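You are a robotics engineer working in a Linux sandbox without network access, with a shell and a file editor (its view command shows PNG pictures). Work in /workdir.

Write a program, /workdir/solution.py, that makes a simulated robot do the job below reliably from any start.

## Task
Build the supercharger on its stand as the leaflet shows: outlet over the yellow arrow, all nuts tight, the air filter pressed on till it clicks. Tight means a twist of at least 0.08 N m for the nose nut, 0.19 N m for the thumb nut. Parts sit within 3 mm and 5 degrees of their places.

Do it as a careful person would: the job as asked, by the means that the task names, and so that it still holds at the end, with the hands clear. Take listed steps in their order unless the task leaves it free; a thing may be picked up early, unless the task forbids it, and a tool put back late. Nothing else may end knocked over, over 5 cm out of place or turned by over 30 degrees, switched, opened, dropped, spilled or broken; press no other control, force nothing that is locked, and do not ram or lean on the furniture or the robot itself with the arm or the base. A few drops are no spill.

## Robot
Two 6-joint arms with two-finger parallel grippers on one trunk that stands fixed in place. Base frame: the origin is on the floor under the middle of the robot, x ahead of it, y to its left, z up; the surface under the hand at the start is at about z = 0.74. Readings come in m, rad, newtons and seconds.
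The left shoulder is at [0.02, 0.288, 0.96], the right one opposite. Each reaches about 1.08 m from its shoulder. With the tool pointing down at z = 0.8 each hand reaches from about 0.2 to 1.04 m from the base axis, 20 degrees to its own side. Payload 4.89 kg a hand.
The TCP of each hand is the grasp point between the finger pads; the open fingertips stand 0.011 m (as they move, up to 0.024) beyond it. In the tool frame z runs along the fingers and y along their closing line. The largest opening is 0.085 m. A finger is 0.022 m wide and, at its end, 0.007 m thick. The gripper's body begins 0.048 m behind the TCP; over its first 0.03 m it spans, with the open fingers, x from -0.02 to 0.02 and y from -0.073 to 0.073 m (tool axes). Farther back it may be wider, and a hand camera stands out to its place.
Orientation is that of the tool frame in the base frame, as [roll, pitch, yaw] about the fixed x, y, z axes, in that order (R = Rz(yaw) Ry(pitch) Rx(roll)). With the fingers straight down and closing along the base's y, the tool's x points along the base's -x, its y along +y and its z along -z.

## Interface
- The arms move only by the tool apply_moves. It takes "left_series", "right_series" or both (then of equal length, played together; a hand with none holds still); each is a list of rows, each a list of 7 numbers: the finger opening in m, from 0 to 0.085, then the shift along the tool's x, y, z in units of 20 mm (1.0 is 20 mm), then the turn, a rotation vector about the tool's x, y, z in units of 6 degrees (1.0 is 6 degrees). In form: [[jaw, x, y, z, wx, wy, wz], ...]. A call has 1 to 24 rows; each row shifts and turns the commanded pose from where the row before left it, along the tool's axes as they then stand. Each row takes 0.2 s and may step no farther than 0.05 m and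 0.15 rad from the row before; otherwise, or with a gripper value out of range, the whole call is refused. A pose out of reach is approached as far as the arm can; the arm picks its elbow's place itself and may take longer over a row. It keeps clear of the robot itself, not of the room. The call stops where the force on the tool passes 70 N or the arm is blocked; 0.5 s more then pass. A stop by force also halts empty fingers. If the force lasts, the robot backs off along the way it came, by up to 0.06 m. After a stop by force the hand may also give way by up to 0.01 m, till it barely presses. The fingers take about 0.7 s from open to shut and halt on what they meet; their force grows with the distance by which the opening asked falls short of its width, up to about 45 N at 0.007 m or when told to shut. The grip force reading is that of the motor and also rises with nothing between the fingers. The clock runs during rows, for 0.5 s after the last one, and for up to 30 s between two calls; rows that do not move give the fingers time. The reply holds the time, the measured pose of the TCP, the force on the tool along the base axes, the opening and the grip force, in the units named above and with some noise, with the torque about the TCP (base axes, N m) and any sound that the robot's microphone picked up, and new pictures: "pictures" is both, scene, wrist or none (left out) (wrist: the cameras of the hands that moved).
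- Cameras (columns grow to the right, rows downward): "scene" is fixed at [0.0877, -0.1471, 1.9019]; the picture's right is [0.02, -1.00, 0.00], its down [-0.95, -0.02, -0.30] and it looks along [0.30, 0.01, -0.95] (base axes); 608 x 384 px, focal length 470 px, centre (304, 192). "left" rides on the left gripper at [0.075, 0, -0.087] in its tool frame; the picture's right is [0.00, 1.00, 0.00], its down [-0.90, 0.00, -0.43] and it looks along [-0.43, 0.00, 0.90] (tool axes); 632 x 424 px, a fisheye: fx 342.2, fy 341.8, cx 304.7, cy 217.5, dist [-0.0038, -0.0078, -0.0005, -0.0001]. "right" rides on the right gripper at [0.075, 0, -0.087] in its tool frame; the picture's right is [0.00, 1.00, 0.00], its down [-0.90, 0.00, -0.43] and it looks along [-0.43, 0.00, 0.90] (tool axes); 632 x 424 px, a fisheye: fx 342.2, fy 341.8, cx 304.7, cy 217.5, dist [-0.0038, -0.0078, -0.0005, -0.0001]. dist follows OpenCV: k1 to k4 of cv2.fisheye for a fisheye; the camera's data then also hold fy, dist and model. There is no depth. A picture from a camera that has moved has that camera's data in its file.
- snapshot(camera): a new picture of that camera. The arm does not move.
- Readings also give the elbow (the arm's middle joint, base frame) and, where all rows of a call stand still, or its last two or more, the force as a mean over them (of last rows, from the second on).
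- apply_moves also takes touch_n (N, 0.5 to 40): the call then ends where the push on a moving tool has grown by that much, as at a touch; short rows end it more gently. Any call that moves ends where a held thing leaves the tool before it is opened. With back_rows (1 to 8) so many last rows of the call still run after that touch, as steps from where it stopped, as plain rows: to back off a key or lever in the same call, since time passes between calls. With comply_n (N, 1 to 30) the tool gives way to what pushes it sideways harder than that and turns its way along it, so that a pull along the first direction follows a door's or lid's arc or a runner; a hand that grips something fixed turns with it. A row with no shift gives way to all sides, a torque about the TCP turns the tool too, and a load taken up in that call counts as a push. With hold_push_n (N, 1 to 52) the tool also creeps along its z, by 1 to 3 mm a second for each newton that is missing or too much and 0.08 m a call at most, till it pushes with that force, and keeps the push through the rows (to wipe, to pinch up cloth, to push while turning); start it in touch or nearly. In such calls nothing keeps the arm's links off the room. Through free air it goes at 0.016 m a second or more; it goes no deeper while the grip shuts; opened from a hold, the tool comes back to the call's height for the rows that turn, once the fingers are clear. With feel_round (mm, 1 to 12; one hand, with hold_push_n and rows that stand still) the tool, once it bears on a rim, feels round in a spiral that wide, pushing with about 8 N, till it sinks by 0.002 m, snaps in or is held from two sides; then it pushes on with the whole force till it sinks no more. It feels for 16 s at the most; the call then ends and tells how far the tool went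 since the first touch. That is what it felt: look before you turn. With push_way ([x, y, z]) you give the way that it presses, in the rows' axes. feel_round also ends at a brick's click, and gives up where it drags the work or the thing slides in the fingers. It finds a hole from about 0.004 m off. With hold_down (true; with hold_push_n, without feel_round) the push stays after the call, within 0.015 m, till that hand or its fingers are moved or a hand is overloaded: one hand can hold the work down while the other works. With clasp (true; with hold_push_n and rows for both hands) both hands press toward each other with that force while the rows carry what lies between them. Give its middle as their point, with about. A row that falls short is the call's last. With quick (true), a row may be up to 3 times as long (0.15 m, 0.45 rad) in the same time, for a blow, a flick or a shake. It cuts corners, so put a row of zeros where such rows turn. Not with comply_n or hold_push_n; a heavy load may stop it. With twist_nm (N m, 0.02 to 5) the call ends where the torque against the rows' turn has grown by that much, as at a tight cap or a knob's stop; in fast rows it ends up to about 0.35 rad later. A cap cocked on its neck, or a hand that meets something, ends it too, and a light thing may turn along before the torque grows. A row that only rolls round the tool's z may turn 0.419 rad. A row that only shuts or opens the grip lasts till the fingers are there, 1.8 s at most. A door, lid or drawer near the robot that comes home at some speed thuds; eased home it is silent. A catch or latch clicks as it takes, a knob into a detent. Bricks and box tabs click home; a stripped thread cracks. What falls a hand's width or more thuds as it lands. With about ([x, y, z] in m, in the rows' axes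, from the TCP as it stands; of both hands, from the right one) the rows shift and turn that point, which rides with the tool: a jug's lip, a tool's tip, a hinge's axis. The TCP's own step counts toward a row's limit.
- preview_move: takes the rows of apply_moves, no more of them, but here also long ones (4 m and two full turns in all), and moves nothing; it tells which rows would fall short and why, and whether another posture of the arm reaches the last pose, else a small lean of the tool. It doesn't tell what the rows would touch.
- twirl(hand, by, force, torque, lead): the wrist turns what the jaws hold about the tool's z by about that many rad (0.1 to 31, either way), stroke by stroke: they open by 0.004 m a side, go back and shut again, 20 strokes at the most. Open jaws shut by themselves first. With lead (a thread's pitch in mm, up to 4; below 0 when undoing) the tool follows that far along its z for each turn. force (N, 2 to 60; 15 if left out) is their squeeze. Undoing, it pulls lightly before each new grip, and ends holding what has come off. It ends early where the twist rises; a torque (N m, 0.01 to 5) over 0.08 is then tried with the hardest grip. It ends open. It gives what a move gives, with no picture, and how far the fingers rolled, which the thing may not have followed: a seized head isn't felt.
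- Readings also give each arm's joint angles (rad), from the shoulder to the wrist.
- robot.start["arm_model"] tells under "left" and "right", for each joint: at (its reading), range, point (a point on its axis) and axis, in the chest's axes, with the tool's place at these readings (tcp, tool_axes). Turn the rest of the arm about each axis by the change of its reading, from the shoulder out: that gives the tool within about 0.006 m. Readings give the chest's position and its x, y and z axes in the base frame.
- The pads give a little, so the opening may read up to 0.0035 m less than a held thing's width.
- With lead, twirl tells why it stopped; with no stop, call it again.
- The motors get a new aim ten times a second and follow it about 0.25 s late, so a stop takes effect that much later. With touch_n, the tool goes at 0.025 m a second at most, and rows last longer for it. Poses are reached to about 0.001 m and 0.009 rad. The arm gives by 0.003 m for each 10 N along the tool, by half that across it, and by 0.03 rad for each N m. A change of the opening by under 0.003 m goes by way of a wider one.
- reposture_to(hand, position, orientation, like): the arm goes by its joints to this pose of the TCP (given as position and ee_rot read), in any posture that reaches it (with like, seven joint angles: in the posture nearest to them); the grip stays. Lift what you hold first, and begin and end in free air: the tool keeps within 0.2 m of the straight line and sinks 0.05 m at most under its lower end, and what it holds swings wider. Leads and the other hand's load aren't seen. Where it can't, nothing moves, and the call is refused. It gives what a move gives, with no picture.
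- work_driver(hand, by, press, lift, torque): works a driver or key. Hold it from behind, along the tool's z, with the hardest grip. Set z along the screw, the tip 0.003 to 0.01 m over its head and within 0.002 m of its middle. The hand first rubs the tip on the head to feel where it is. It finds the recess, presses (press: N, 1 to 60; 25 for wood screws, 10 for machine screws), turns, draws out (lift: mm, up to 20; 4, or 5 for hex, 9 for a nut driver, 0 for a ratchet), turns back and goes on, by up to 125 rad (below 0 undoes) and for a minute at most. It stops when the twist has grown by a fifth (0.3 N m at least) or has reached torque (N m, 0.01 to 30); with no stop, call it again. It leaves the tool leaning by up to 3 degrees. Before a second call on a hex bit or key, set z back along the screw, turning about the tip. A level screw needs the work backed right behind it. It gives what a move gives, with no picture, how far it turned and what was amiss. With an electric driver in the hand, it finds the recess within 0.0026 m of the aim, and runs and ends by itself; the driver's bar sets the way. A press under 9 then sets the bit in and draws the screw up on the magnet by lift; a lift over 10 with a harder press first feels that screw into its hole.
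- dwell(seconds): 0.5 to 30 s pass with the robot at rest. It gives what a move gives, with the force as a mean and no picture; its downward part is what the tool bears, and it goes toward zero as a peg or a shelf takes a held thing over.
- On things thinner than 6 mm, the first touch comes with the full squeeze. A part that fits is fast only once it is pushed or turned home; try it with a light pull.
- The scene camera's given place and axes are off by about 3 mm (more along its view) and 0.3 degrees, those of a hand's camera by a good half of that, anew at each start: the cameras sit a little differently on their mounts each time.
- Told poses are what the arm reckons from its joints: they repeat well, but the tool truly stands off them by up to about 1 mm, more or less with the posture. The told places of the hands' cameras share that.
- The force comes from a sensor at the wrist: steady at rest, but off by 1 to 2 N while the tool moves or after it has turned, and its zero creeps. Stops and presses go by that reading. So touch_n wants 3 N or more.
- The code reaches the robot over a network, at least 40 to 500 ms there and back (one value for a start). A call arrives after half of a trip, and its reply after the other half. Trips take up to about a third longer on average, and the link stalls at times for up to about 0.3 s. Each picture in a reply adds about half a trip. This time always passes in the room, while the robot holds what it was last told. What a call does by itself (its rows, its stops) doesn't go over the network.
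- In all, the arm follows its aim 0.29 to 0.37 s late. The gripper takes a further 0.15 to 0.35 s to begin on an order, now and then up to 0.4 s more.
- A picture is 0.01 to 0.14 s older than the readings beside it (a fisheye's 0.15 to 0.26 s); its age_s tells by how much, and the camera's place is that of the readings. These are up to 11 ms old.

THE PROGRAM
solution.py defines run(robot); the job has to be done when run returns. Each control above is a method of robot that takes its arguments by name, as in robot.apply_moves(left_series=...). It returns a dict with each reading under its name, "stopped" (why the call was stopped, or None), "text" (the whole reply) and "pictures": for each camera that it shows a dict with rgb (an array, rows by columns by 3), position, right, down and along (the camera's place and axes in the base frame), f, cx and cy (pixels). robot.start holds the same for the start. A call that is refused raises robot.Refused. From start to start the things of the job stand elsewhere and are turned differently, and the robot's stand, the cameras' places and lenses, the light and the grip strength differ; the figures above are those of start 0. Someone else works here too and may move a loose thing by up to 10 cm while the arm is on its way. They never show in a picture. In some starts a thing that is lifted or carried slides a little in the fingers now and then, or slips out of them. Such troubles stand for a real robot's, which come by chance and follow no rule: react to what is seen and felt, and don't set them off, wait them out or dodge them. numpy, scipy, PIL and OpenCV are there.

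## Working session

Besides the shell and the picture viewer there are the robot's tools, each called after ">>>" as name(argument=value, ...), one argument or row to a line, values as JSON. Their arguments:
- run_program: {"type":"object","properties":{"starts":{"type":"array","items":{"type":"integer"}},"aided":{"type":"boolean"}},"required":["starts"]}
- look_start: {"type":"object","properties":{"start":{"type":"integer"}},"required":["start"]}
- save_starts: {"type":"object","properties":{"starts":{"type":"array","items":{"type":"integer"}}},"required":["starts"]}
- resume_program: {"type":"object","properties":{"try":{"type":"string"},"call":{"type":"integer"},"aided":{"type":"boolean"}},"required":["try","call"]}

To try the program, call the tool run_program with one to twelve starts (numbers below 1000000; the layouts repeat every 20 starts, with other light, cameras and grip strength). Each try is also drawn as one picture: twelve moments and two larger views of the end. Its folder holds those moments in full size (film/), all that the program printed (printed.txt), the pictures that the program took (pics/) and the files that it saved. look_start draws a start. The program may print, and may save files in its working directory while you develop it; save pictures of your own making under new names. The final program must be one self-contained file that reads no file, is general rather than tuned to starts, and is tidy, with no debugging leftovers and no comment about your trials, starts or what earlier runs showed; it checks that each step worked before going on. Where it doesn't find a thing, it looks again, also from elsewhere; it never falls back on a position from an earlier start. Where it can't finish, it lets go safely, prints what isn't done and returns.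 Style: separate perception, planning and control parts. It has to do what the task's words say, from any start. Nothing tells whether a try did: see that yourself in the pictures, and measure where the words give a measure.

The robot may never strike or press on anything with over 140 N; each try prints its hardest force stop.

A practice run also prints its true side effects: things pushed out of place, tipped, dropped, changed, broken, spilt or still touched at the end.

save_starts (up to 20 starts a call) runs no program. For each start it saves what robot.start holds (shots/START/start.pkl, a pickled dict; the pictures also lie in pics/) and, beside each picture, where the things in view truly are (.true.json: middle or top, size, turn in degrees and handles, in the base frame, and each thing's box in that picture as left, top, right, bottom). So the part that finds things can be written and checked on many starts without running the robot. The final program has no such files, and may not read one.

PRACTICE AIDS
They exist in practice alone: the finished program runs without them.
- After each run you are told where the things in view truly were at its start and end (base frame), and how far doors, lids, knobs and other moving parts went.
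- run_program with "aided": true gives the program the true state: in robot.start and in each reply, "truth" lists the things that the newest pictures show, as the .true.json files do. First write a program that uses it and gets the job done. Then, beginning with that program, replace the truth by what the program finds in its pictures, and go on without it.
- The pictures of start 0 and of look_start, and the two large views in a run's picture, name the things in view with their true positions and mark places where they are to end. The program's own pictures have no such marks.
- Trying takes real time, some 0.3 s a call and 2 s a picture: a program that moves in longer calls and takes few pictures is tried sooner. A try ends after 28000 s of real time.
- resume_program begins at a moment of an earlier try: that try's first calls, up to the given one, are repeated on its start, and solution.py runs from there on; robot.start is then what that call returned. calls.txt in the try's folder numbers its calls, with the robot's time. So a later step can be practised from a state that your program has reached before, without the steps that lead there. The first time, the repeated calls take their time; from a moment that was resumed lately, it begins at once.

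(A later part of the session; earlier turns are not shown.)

View /workdir/tmp/scene.png

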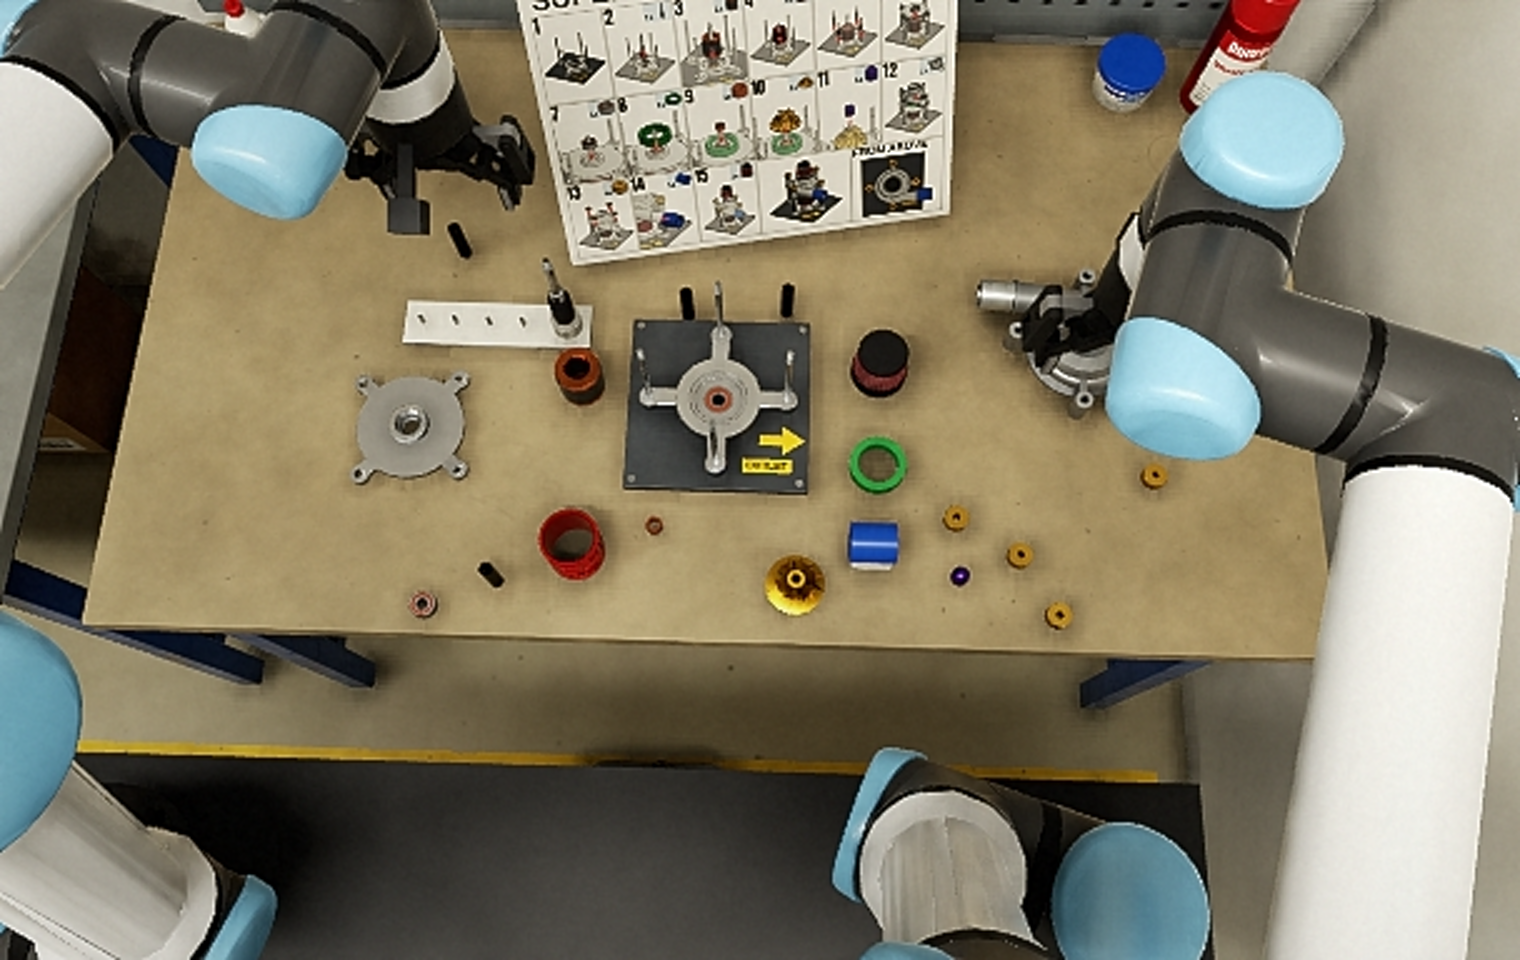

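View /workdir/tmp/left.png

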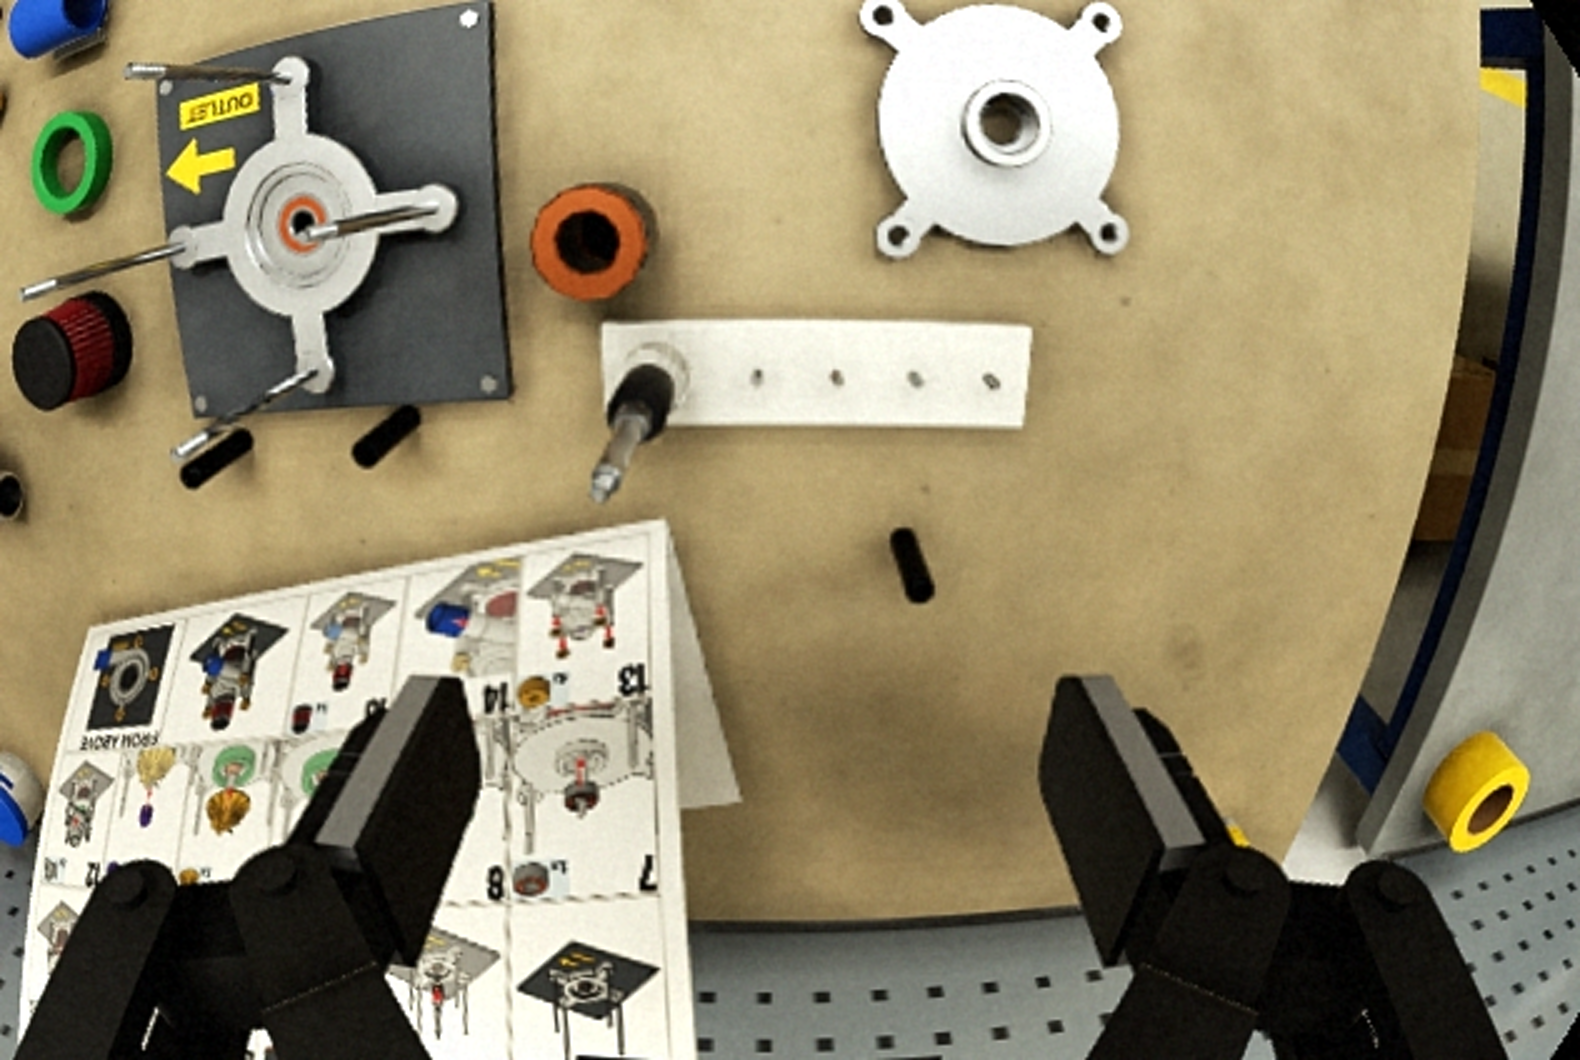

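View /workdir/tmp/right.png

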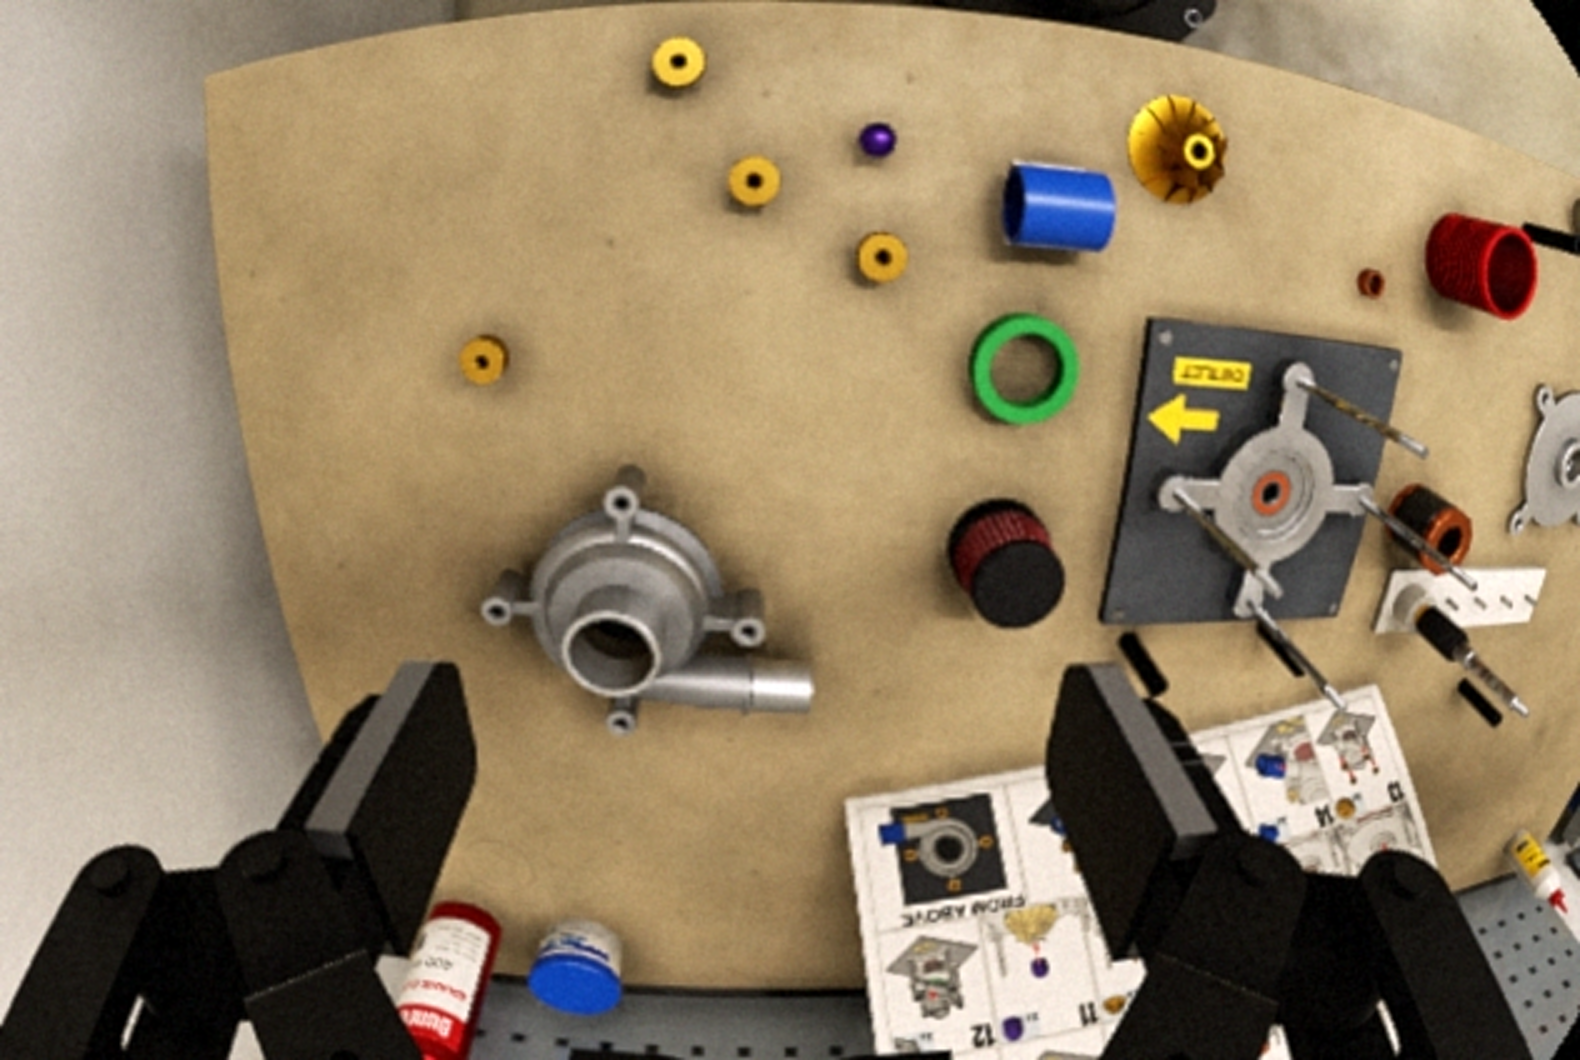

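```bash
cd /workdir; python3 -c "
import cv2,numpy as np
for k in range(2):
    ims=[]
    for s in range(k*10,k*10+10):
        im=cv2.imread(f'shots/{s}/pics/000_scene.png')[:300].copy()
        cv2.putText(im,str(s),(5,290),0,1,(0,255,255),2)
        ims.append(im)
    ims+= [np.zeros_like(ims[0])]*2
    cv2.imwrite(f'tmp/all{k}.png',np.vstack([np.hstack(ims[i*3:i*3+3]) for i in range(4)]))
"
python3 -c "
import json,pickle
for s in range(20):
    T={}
    for c in ['scene','left','right']:
        for t in json.load(open(f'/workdir/shots/{s}/pics/000_{c}.true.json'))['things']:
            T[(t['name'],tuple(t['centre']))]=t
    st=pickle.load(open(f'/workdir/shots/{s}/start.pkl','rb'))
    print(s,st['left_position'],st['right_position'],st['chest position'],st['pictures']['scene']['position'])
    print('   ',' | '.join(f\"{t['name'][:9]} {t['centre'][0]:.2f},{t['centre'][1]:.2f}\"+(f\" y{t['yaw']:.0f}\" if t['name'] in('volute','outlet coupler','back plate') else '') for k,t in sorted(T.items())), [t['foot_top_z'] for t in T.values() if t['name']=='stator'])
"
```

```text
0 [0.6036, 0.1135, 1.044] [0.4491, -0.4042, 1.0928] [0.0, -0.0001, 0.9599] [ 0.0877 -0.1471  1.9019]
    back plat 0.51,0.22 y-40 | compresso 0.35,-0.18 | cooling j 0.38,0.04 | long spac 0.34,0.12 | long spac 0.64,-0.06 | long spac 0.65,-0.17 | long spac 0.71,0.18 | nose nut 0.36,-0.35 | outlet co 0.39,-0.26 y90 | rotor 0.62,0.07 | seal ring 0.48,-0.27 | sealed be 0.32,0.18 | shaft col 0.41,-0.04 | stator 0.56,0.04 | thumb nut 0.42,-0.35 | volute 0.62,-0.47 y86 [[0.74, 0.79]]
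1 [0.5443, 0.2465, 1.0746] [0.5589, -0.2664, 1.0417] [-0.0001, -0.0001, 0.9601] [ 0.3061 -0.0645  1.8606]
    back plat 0.66,0.27 y-59 | compresso 0.49,0.04 | cooling j 0.48,0.24 | long spac 0.51,0.34 | long spac 0.56,-0.12 | long spac 0.75,-0.08 | long spac 0.84,0.30 | nose nut 0.55,0.03 | outlet co 0.54,-0.21 y90 | rotor 0.78,0.12 | seal ring 0.48,0.13 | sealed be 0.87,0.23 | shaft col 0.54,-0.04 | stator 0.68,0.08 | thumb nut 0.50,-0.35 | volute 0.70,-0.38 y-92 [[0.74, 0.79]]
2 [0.5893, 0.3321, 1.0493] [0.6027, -0.1555, 1.0636] [-0.0001, -0.0001, 0.9599] [0.254  0.0723 1.8991]
    back plat 0.50,0.42 y-107 | compresso 0.37,0.01 | cooling j 0.51,0.20 | long spac 0.54,0.12 | long spac 0.57,0.24 | long spac 0.59,-0.02 | long spac 0.73,0.28 | nose nut 0.43,-0.26 | outlet co 0.39,-0.16 y90 | rotor 0.62,0.17 | seal ring 0.36,0.21 | sealed be 0.34,0.30 | shaft col 0.41,-0.06 | stator 0.41,0.12 | thumb nut 0.56,-0.14 | volute 0.54,-0.29 y-90 [[0.74, 0.79]]
3 [0.6272, 0.1836, 1.0542] [0.538, -0.3514, 1.0666] [0.0001, -0.0, 0.9601] [ 0.0461 -0.1644  1.8662]
    back plat 0.47,0.20 y-37 | compresso 0.40,-0.18 | cooling j 0.67,-0.15 | long spac 0.49,-0.12 | long spac 0.57,-0.06 | long spac 0.68,-0.01 | long spac 0.77,0.23 | nose nut 0.51,-0.23 | outlet co 0.39,-0.26 y90 | rotor 0.62,0.07 | seal ring 0.41,0.04 | sealed be 0.32,-0.00 | shaft col 0.33,0.28 | stator 0.69,0.22 | thumb nut 0.39,-0.35 | volute 0.57,-0.46 y-26 [[0.74, 0.79]]
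4 [0.5363, 0.1663, 1.1048] [0.5034, -0.2466, 1.0813] [-0.0001, 0.0001, 0.96] [ 0.155  -0.1384  1.8835]
    back plat 0.50,0.28 y-106 | compresso 0.41,-0.09 | cooling j 0.41,0.13 | long spac 0.65,0.32 | long spac 0.78,0.31 | long spac 0.79,0.23 | long spac 0.79,0.16 | nose nut 0.48,-0.31 | outlet co 0.44,-0.21 y90 | rotor 0.68,0.12 | seal ring 0.37,0.03 | sealed be 0.36,0.27 | shaft col 0.84,0.17 | stator 0.53,0.07 | thumb nut 0.43,-0.30 | volute 0.63,-0.39 y-155 [[0.74, 0.79]]
5 [0.6298, 0.2927, 1.0899] [0.5213, -0.2055, 1.0955] [-0.0, -0.0001, 0.9601] [0.292  0.035  1.9122]
    back plat 0.56,0.43 y-107 | compresso 0.38,-0.08 | cooling j 0.42,0.20 | long spac 0.58,0.28 | long spac 0.60,0.24 | long spac 0.63,0.00 | long spac 0.74,0.11 | nose nut 0.74,-0.08 | outlet co 0.44,-0.11 y90 | rotor 0.68,0.21 | seal ring 0.41,0.01 | sealed be 0.51,0.27 | shaft col 0.38,0.28 | stator 0.53,0.19 | thumb nut 0.61,-0.09 | volute 0.60,-0.31 y44 [[0.74, 0.79]]
6 [0.5478, 0.1185, 1.1478] [0.4807, -0.3472, 1.123] [-0.0002, -0.0002, 0.9601] [ 0.1193 -0.0106  1.9763]
    back plat 0.36,0.41 y86 | compresso 0.27,-0.10 | cooling j 0.32,0.22 | long spac 0.31,-0.03 | long spac 0.32,-0.06 | long spac 0.37,0.16 | long spac 0.67,0.35 | nose nut 0.57,-0.09 | outlet co 0.29,-0.21 y90 | rotor 0.53,0.12 | seal ring 0.23,0.05 | sealed be 0.31,0.02 | shaft col 0.30,0.11 | stator 0.43,0.12 | thumb nut 0.36,-0.29 | volute 0.54,-0.43 y-163 [[0.74, 0.79]]
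7 [0.5419, 0.1434, 1.0849] [0.5422, -0.3152, 1.1036] [-0.0, 0.0001, 0.9601] [ 0.1894 -0.3303  1.8677]
    back plat 0.54,0.28 y-55 | compresso 0.44,-0.10 | cooling j 0.47,0.09 | long spac 0.70,0.22 | long spac 0.72,-0.04 | long spac 0.74,-0.00 | long spac 0.77,0.35 | nose nut 0.72,-0.18 | outlet co 0.44,-0.21 y90 | rotor 0.68,0.12 | seal ring 0.41,-0.00 | sealed be 0.38,0.32 | shaft col 0.72,0.13 | stator 0.57,0.10 | thumb nut 0.49,-0.41 | volute 0.64,-0.38 y-12 [[0.74, 0.79]]
8 [0.6273, 0.3002, 1.0532] [0.6127, -0.2778, 1.1091] [-0.0, 0.0002, 0.96] [0.166  0.1701 1.8326]
    back plat 0.46,0.33 y173 | compresso 0.37,-0.04 | cooling j 0.70,0.28 | long spac 0.34,0.35 | long spac 0.46,0.12 | long spac 0.48,0.04 | long spac 0.54,0.18 | nose nut 0.47,-0.14 | outlet co 0.39,-0.16 y90 | rotor 0.62,0.17 | seal ring 0.38,0.19 | sealed be 0.33,0.26 | shaft col 0.38,0.08 | stator 0.54,0.13 | thumb nut 0.36,-0.29 | volute 0.55,-0.32 y-89 [[0.74, 0.79]]
9 [0.5399, 0.1526, 1.0625] [0.6142, -0.3427, 1.0531] [0.0, -0.0001, 0.9601] [0.038  0.8019 1.2356]
    back plat 0.50,0.37 y-15 | compresso 0.34,-0.12 | cooling j 0.36,0.15 | long spac 0.64,0.20 | long spac 0.66,-0.18 | long spac 0.68,0.00 | long spac 0.78,0.30 | nose nut 0.33,0.06 | outlet co 0.39,-0.21 y90 | rotor 0.62,0.12 | seal ring 0.39,-0.02 | sealed be 0.44,0.10 | shaft col 0.80,0.14 | stator 0.54,0.11 | thumb nut 0.32,-0.29 | volute 0.60,-0.34 y-88 [[0.74, 0.79]]
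10 [0.5155, 0.2204, 1.0884] [0.6449, -0.2794, 1.1181] [-0.0, 0.0, 0.96] [ 0.378  -0.1082  1.8853]
    back plat 0.61,0.48 y-85 | compresso 0.45,-0.02 | cooling j 0.55,0.24 | long spac 0.49,0.06 | long spac 0.66,0.00 | long spac 0.70,0.01 | long spac 0.78,0.02 | nose nut 0.44,0.04 | outlet co 0.49,-0.11 y90 | rotor 0.72,0.21 | seal ring 0.47,0.12 | sealed be 0.64,0.27 | shaft col 0.57,0.31 | stator 0.64,0.17 | thumb nut 0.57,-0.10 | volute 0.68,-0.28 y-58 [[0.74, 0.79]]
11 [0.4705, 0.0583, 1.1359] [0.6178, -0.419, 1.0536] [-0.0001, -0.0001, 0.9599] [-0.0054  0.0974  2.2149]
    back plat 0.41,0.26 y71 | compresso 0.31,-0.14 | cooling j 0.39,0.06 | long spac 0.34,0.13 | long spac 0.45,-0.16 | long spac 0.51,-0.05 | long spac 0.55,0.29 | nose nut 0.25,-0.18 | outlet co 0.34,-0.26 y90 | rotor 0.57,0.07 | seal ring 0.34,-0.06 | sealed be 0.32,0.08 | shaft col 0.38,-0.14 | stator 0.50,0.04 | thumb nut 0.62,-0.10 | volute 0.53,-0.43 y-80 [[0.74, 0.79]]
12 [0.5201, 0.2073, 1.1487] [0.5357, -0.1637, 1.1195] [-0.0003, -0.0001, 0.96] [0.2536 0.0726 1.8877]
    back plat 0.53,0.44 y-22 | compresso 0.43,-0.22 | cooling j 0.56,0.19 | long spac 0.50,0.26 | long spac 0.58,0.26 | long spac 0.70,0.12 | long spac 0.87,0.29 | nose nut 0.64,0.21 | outlet co 0.49,-0.11 y90 | rotor 0.72,0.21 | seal ring 0.77,0.09 | sealed be 0.45,0.25 | shaft col 0.49,0.11 | stator 0.72,0.47 | thumb nut 0.53,-0.30 | volute 0.65,-0.28 y-97 [[0.74, 0.79]]
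13 [0.5275, 0.1882, 1.1455] [0.5388, -0.1523, 1.144] [0.0001, 0.0001, 0.9601] [0.2628 0.0297 1.8751]
    back plat 0.48,0.37 y-40 | compresso 0.51,-0.13 | cooling j 0.43,0.20 | long spac 0.50,-0.07 | long spac 0.65,-0.05 | long spac 0.66,0.29 | long spac 0.69,0.23 | nose nut 0.68,-0.01 | outlet co 0.39,-0.11 y90 | rotor 0.62,0.21 | seal ring 0.33,0.13 | sealed be 0.67,0.19 | shaft col 0.32,0.33 | stator 0.42,0.10 | thumb nut 0.36,-0.29 | volute 0.59,-0.30 y168 [[0.74, 0.79]]
14 [0.5452, 0.305, 1.0826] [0.5441, -0.1332, 1.0639] [-0.0, 0.0001, 0.9601] [0.1974 0.9499 1.2283]
    back plat 0.52,0.34 y-18 | compresso 0.52,-0.09 | cooling j 0.84,0.34 | long spac 0.38,0.32 | long spac 0.62,-0.03 | long spac 0.67,0.52 | long spac 0.80,0.20 | nose nut 0.40,-0.19 | outlet co 0.44,-0.11 y90 | rotor 0.68,0.21 | seal ring 0.43,0.07 | sealed be 0.38,0.26 | shaft col 0.43,-0.02 | stator 0.54,0.18 | thumb nut 0.58,-0.13 | volute 0.60,-0.30 y77 [[0.74, 0.79]]
15 [0.5519, 0.0984, 1.0786] [0.5956, -0.3224, 1.0562] [-0.0, -0.0, 0.9599] [ 0.0834 -0.211   1.8857]
    back plat 0.54,0.26 y-49 | compresso 0.40,-0.07 | cooling j 0.50,0.10 | long spac 0.56,0.00 | long spac 0.61,-0.13 | long spac 0.61,0.07 | long spac 0.71,-0.04 | nose nut 0.42,-0.38 | outlet co 0.44,-0.21 y90 | rotor 0.68,0.12 | seal ring 0.37,0.03 | sealed be 0.39,0.21 | shaft col 0.44,0.02 | stator 0.74,0.29 | thumb nut 0.47,-0.29 | volute 0.66,-0.39 y-150 [[0.74, 0.79]]
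16 [0.6075, 0.1449, 1.0763] [0.5294, -0.3548, 1.1216] [-0.0001, -0.0, 0.9602] [ 0.1669 -0.0142  1.9176]
    back plat 0.43,0.35 y166 | compresso 0.41,-0.24 | cooling j 0.30,0.04 | long spac 0.32,0.14 | long spac 0.51,0.05 | long spac 0.63,0.22 | long spac 0.65,-0.04 | nose nut 0.37,-0.15 | outlet co 0.34,-0.26 y90 | rotor 0.57,0.07 | seal ring 0.31,-0.08 | sealed be 0.45,0.07 | shaft col 0.39,0.14 | stator 0.65,0.29 | thumb nut 0.30,-0.37 | volute 0.54,-0.38 y-91 [[0.74, 0.79]]
17 [0.6793, 0.3817, 1.0678] [0.545, -0.1303, 1.0699] [-0.0, 0.0, 0.9599] [0.3148 0.0734 1.8945]
    back plat 0.64,0.41 y-12 | compresso 0.53,0.03 | cooling j 0.59,0.22 | long spac 0.52,0.20 | long spac 0.64,-0.01 | long spac 0.67,0.12 | long spac 0.75,0.01 | nose nut 0.82,0.10 | outlet co 0.54,-0.11 y90 | rotor 0.78,0.21 | seal ring 0.53,0.12 | sealed be 0.48,0.30 | shaft col 0.48,0.19 | stator 0.88,0.34 | thumb nut 0.70,-0.11 | volute 0.73,-0.26 y-15 [[0.74, 0.79]]
18 [0.6661, 0.3202, 1.0658] [0.5315, -0.1779, 1.1014] [-0.0001, 0.0, 0.96] [ 0.1417 -0.0387  1.9201]
    back plat 0.37,0.50 y-113 | compresso 0.37,0.04 | cooling j 0.69,0.52 | long spac 0.55,0.36 | long spac 0.57,0.23 | long spac 0.62,0.16 | long spac 0.72,0.13 | nose nut 0.68,-0.10 | outlet co 0.39,-0.06 y90 | rotor 0.62,0.27 | seal ring 0.34,0.26 | sealed be 0.41,0.33 | shaft col 0.70,0.39 | stator 0.49,0.30 | thumb nut 0.39,-0.20 | volute 0.60,-0.28 y-66 [[0.74, 0.79]]
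19 [0.5395, 0.1525, 1.107] [0.6452, -0.3606, 1.082] [0.0002, 0.0, 0.9601] [ 0.5708 -0.0063  1.8895]
    back plat 0.74,0.37 y83 | compresso 0.65,-0.01 | cooling j 0.70,0.18 | long spac 0.86,-0.07 | long spac 0.89,0.11 | long spac 0.99,0.25 | long spac 1.12,0.28 | nose nut 0.64,-0.33 | outlet co 0.69,-0.16 y90 | rotor 0.93,0.17 | seal ring 0.64,0.08 | sealed be 0.61,0.28 | shaft col 0.88,0.12 | stator 0.81,0.19 | thumb nut 0.61,-0.12 | volute 0.82,-0.35 y85 [[0.74, 0.79]]
```

View /workdir/tmp/all0.png

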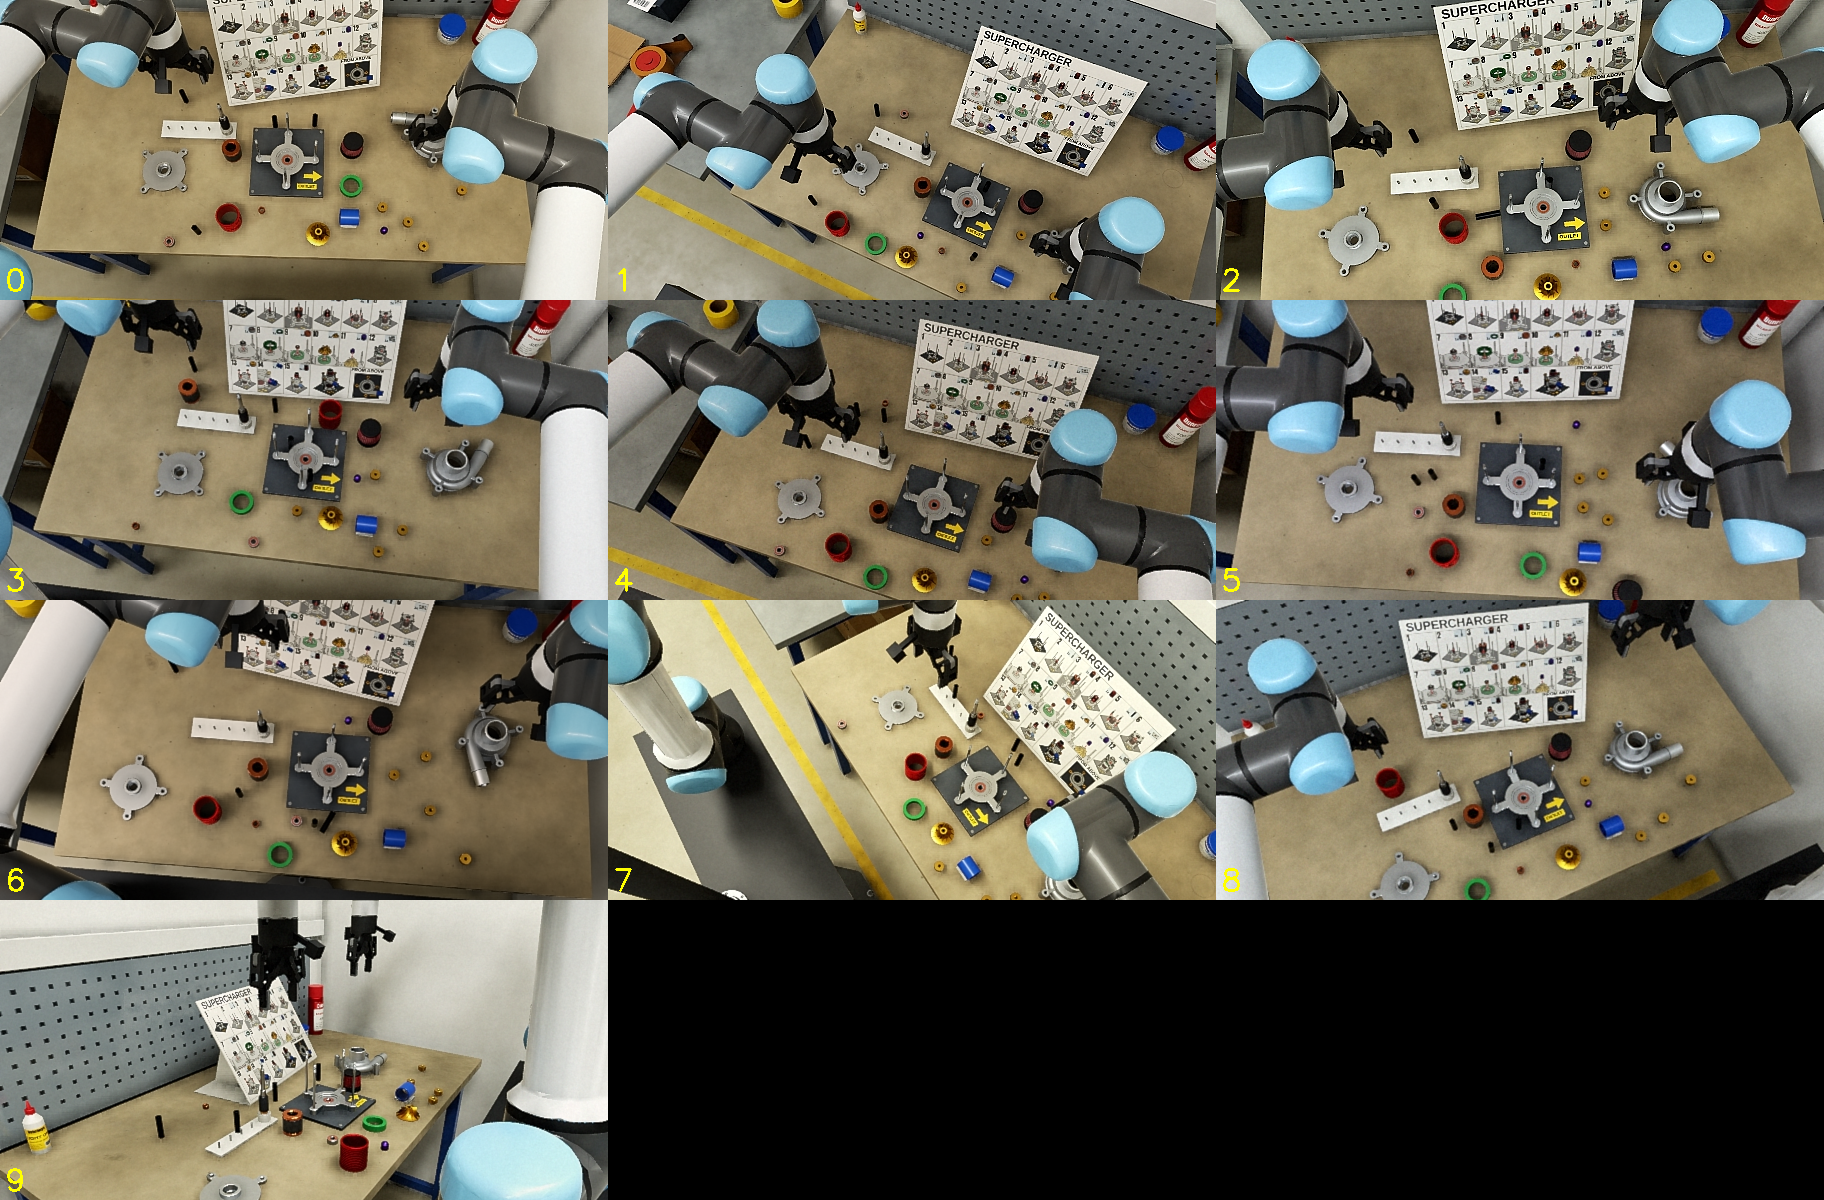

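View /workdir/tmp/all1.png

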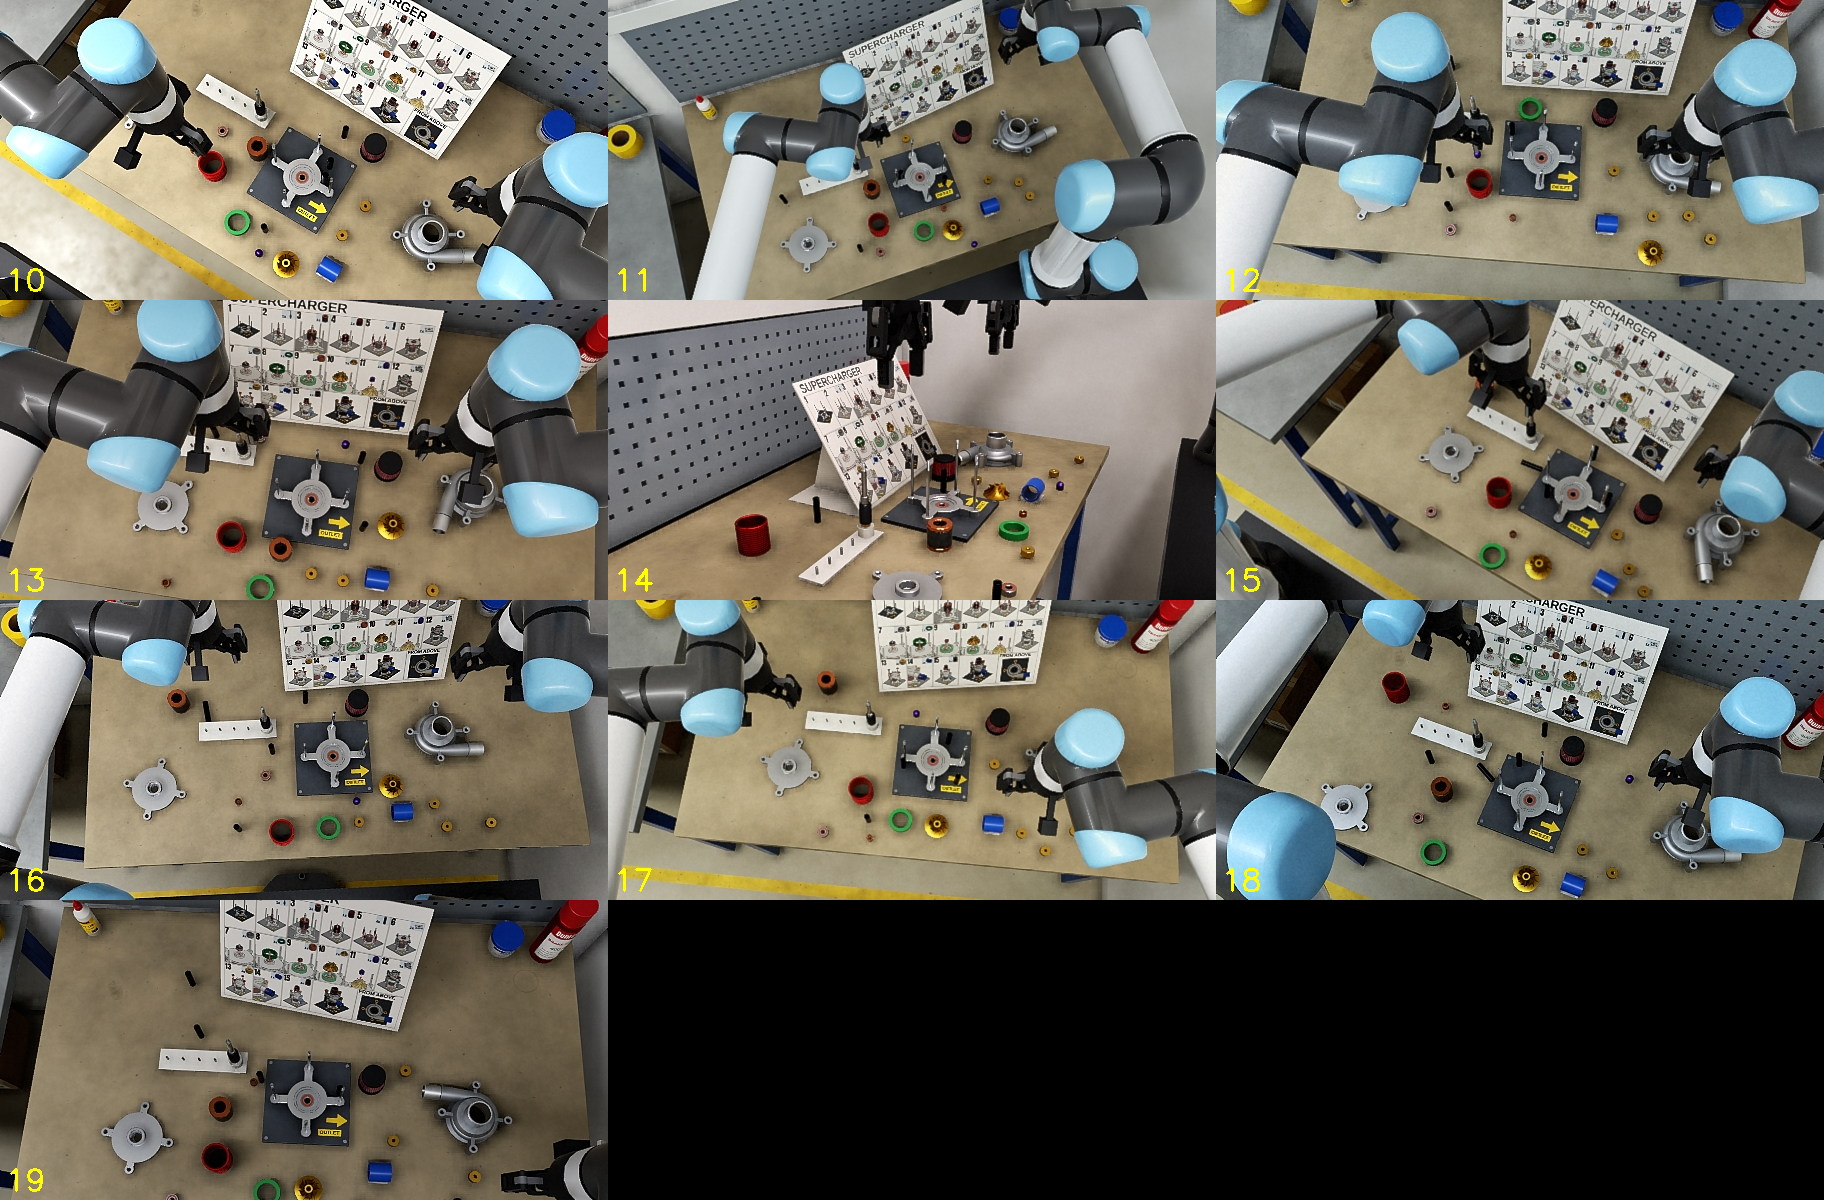

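```bash
cd /workdir; python3 -c "
import json,pickle
import numpy as np
names=set()
for s in range(20):
    T={}
    for c in ['scene','left','right']:
        for t in json.load(open(f'/workdir/shots/{s}/pics/000_{c}.true.json'))['things']:
            T[(t['name'],tuple(t['centre']))]=t; names.add(t['name'])
    r=[t for t in T.values() if t['name']=='rotor'][0]
    o=np.array(r['centre'][:2])
    print(s,'rotor',r['centre'],r['yaw'],r['tilt'],'cpl',[(np.round(t['centre'][:2]-o,3).tolist(),t['yaw']) for t in T.values() if t['name']=='outlet coupler'])
    for t in T.values():
        if t['name']!='outlet coupler' and t['name']!='rotor' and (t['tilt']!=0 or t['foot_top_z'][0]!=0.74): print('     ',t['name'],np.round(t['centre'][:2]-o,3),t['centre'][2],t['yaw'],t['tilt'],t['foot_top_z'])
print(names)
"
```

```text
0 rotor [0.625, 0.065, 0.822] -90.0 0 cpl [([-0.235, -0.325], 90.0)]
1 rotor [0.775, 0.115, 0.822] -90.0 0 cpl [([-0.235, -0.325], 90.0)]
      long spacer [-0.027 -0.197] 0.777 -62.0 0 [0.75, 0.805]
2 rotor [0.625, 0.165, 0.822] -90.0 0 cpl [([-0.235, -0.325], 90.0)]
      long spacer [-0.036 -0.182] 0.777 -54.0 0 [0.75, 0.805]
      long spacer [-0.09  -0.041] 0.746 7.0 90 [0.737, 0.756]
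3 rotor [0.625, 0.065, 0.822] -90.0 0 cpl [([-0.235, -0.325], 90.0)]
      long spacer [-0.054 -0.125] 0.777 27.0 0 [0.75, 0.805]
      long spacer [-0.133 -0.182] 0.777 177.0 0 [0.75, 0.805]
4 rotor [0.675, 0.115, 0.822] -90.0 0 cpl [([-0.235, -0.325], 90.0)]
5 rotor [0.675, 0.215, 0.822] -90.0 0 cpl [([-0.235, -0.325], 90.0)]
      long spacer [-0.045 -0.215] 0.777 51.0 0 [0.75, 0.805]
6 rotor [0.525, 0.115, 0.822] -90.0 0 cpl [([-0.235, -0.325], 90.0)]
      long spacer [-0.208 -0.17 ] 0.746 -116.0 90 [0.737, 0.756]
7 rotor [0.675, 0.115, 0.822] -90.0 0 cpl [([-0.235, -0.325], 90.0)]
      long spacer [0.021 0.109] 0.775 87.0 0 [0.748, 0.803]
8 rotor [0.625, 0.165, 0.822] -90.0 0 cpl [([-0.235, -0.325], 90.0)]
      long spacer [-0.146 -0.126] 0.777 -126.0 0 [0.75, 0.805]
9 rotor [0.625, 0.115, 0.822] -90.0 0 cpl [([-0.235, -0.325], 90.0)]
      long spacer [0.013 0.081] 0.775 -60.0 0 [0.748, 0.803]
10 rotor [0.725, 0.215, 0.822] -90.0 0 cpl [([-0.235, -0.325], 90.0)]
      long spacer [-0.064 -0.214] 0.777 -155.0 0 [0.75, 0.805]
      long spacer [-0.028 -0.206] 0.777 -178.0 0 [0.75, 0.805]
11 rotor [0.575, 0.065, 0.822] -90.0 0 cpl [([-0.235, -0.325], 90.0)]
      long spacer [-0.123 -0.227] 0.777 -144.0 0 [0.75, 0.805]
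      long spacer [-0.067 -0.112] 0.777 -158.0 0 [0.75, 0.805]
12 rotor [0.725, 0.215, 0.822] -90.0 0 cpl [([-0.235, -0.325], 90.0)]
      long spacer [-0.024 -0.09 ] 0.777 171.0 0 [0.75, 0.805]
13 rotor [0.625, 0.215, 0.822] -90.0 0 cpl [([-0.235, -0.325], 90.0)]
14 rotor [0.675, 0.215, 0.822] -90.0 0 cpl [([-0.235, -0.325], 90.0)]
      long spacer [-0.05  -0.249] 0.777 -14.0 0 [0.75, 0.805]
15 rotor [0.675, 0.115, 0.822] -90.0 0 cpl [([-0.235, -0.325], 90.0)]
      long spacer [-0.064 -0.041] 0.746 7.0 90 [0.737, 0.756]
      long spacer [-0.117 -0.113] 0.777 92.0 0 [0.75, 0.805]
      long spacer [-0.064 -0.243] 0.777 -59.0 0 [0.75, 0.805]
16 rotor [0.575, 0.065, 0.822] -90.0 0 cpl [([-0.235, -0.325], 90.0)]
      long spacer [0.054 0.154] 0.746 99.0 90 [0.737, 0.756]
17 rotor [0.775, 0.215, 0.822] -90.0 0 cpl [([-0.235, -0.325], 90.0)]
      long spacer [-0.134 -0.229] 0.777 -66.0 0 [0.75, 0.805]
      long spacer [-0.029 -0.201] 0.777 28.0 0 [0.75, 0.805]
      long spacer [-0.105 -0.092] 0.777 -59.0 0 [0.75, 0.805]
18 rotor [0.625, 0.265, 0.822] -90.0 0 cpl [([-0.235, -0.325], 90.0)]
      long spacer [-0.053 -0.039] 0.746 151.0 90 [0.737, 0.756]
      long spacer [-0.006 -0.107] 0.777 15.0 0 [0.75, 0.805]
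19 rotor [0.925, 0.165, 0.822] -90.0 0 cpl [([-0.235, -0.325], 90.0)]
      long spacer [-0.065 -0.234] 0.777 21.0 0 [0.75, 0.805]
{'cooling jacket', 'rotor', 'sealed bearing', 'compressor wheel', 'long spacer', 'back plate', 'nose nut', 'outlet coupler', 'thumb nut', 'stator', 'volute', 'shaft collar', 'seal ring'}
```

>>> look_start(
  start=2,
)

```text
time_s: 0.0
left_position: [0.5893, 0.3321, 1.0493]
left_ee_rot: [-3.141, -0.002, -3.141]
left_ft_force: [0.0, 0.0, 0.0]
left_ft_torque: [0.0, 0.0, 0.0]
left_opening: 0.0853
left_finger_force: 0.1
left_joint angles: [-0.087, 0.091, 0.0, 1.716, 1.806, 1.571, -0.087]
left_elbow: [0.0992, 0.4159, 1.3831]
right_position: [0.6027, -0.1555, 1.0636]
right_ee_rot: [3.142, 0.0, -3.142]
right_ft_force: [0.0, 0.0, 0.0]
right_ft_torque: [0.0, 0.0, 0.0]
right_opening: 0.0853
right_finger_force: 0.0
right_joint angles: [0.23, 0.244, 0.0, 1.497, 1.742, 1.571, 0.23]
right_elbow: [0.158, -0.3899, 1.3718]
chest position: [-0.0001, -0.0001, 0.9599]
chest axes: [[1.0, -0.0002, 0.0], [0.0002, 1.0, 0.0], [0.0, 0.0, 1.0]]
pictures: runs/002_start2/pics/000_scene.png, runs/002_start2/pics/000_right.png, runs/002_start2/pics/000_left.png
```

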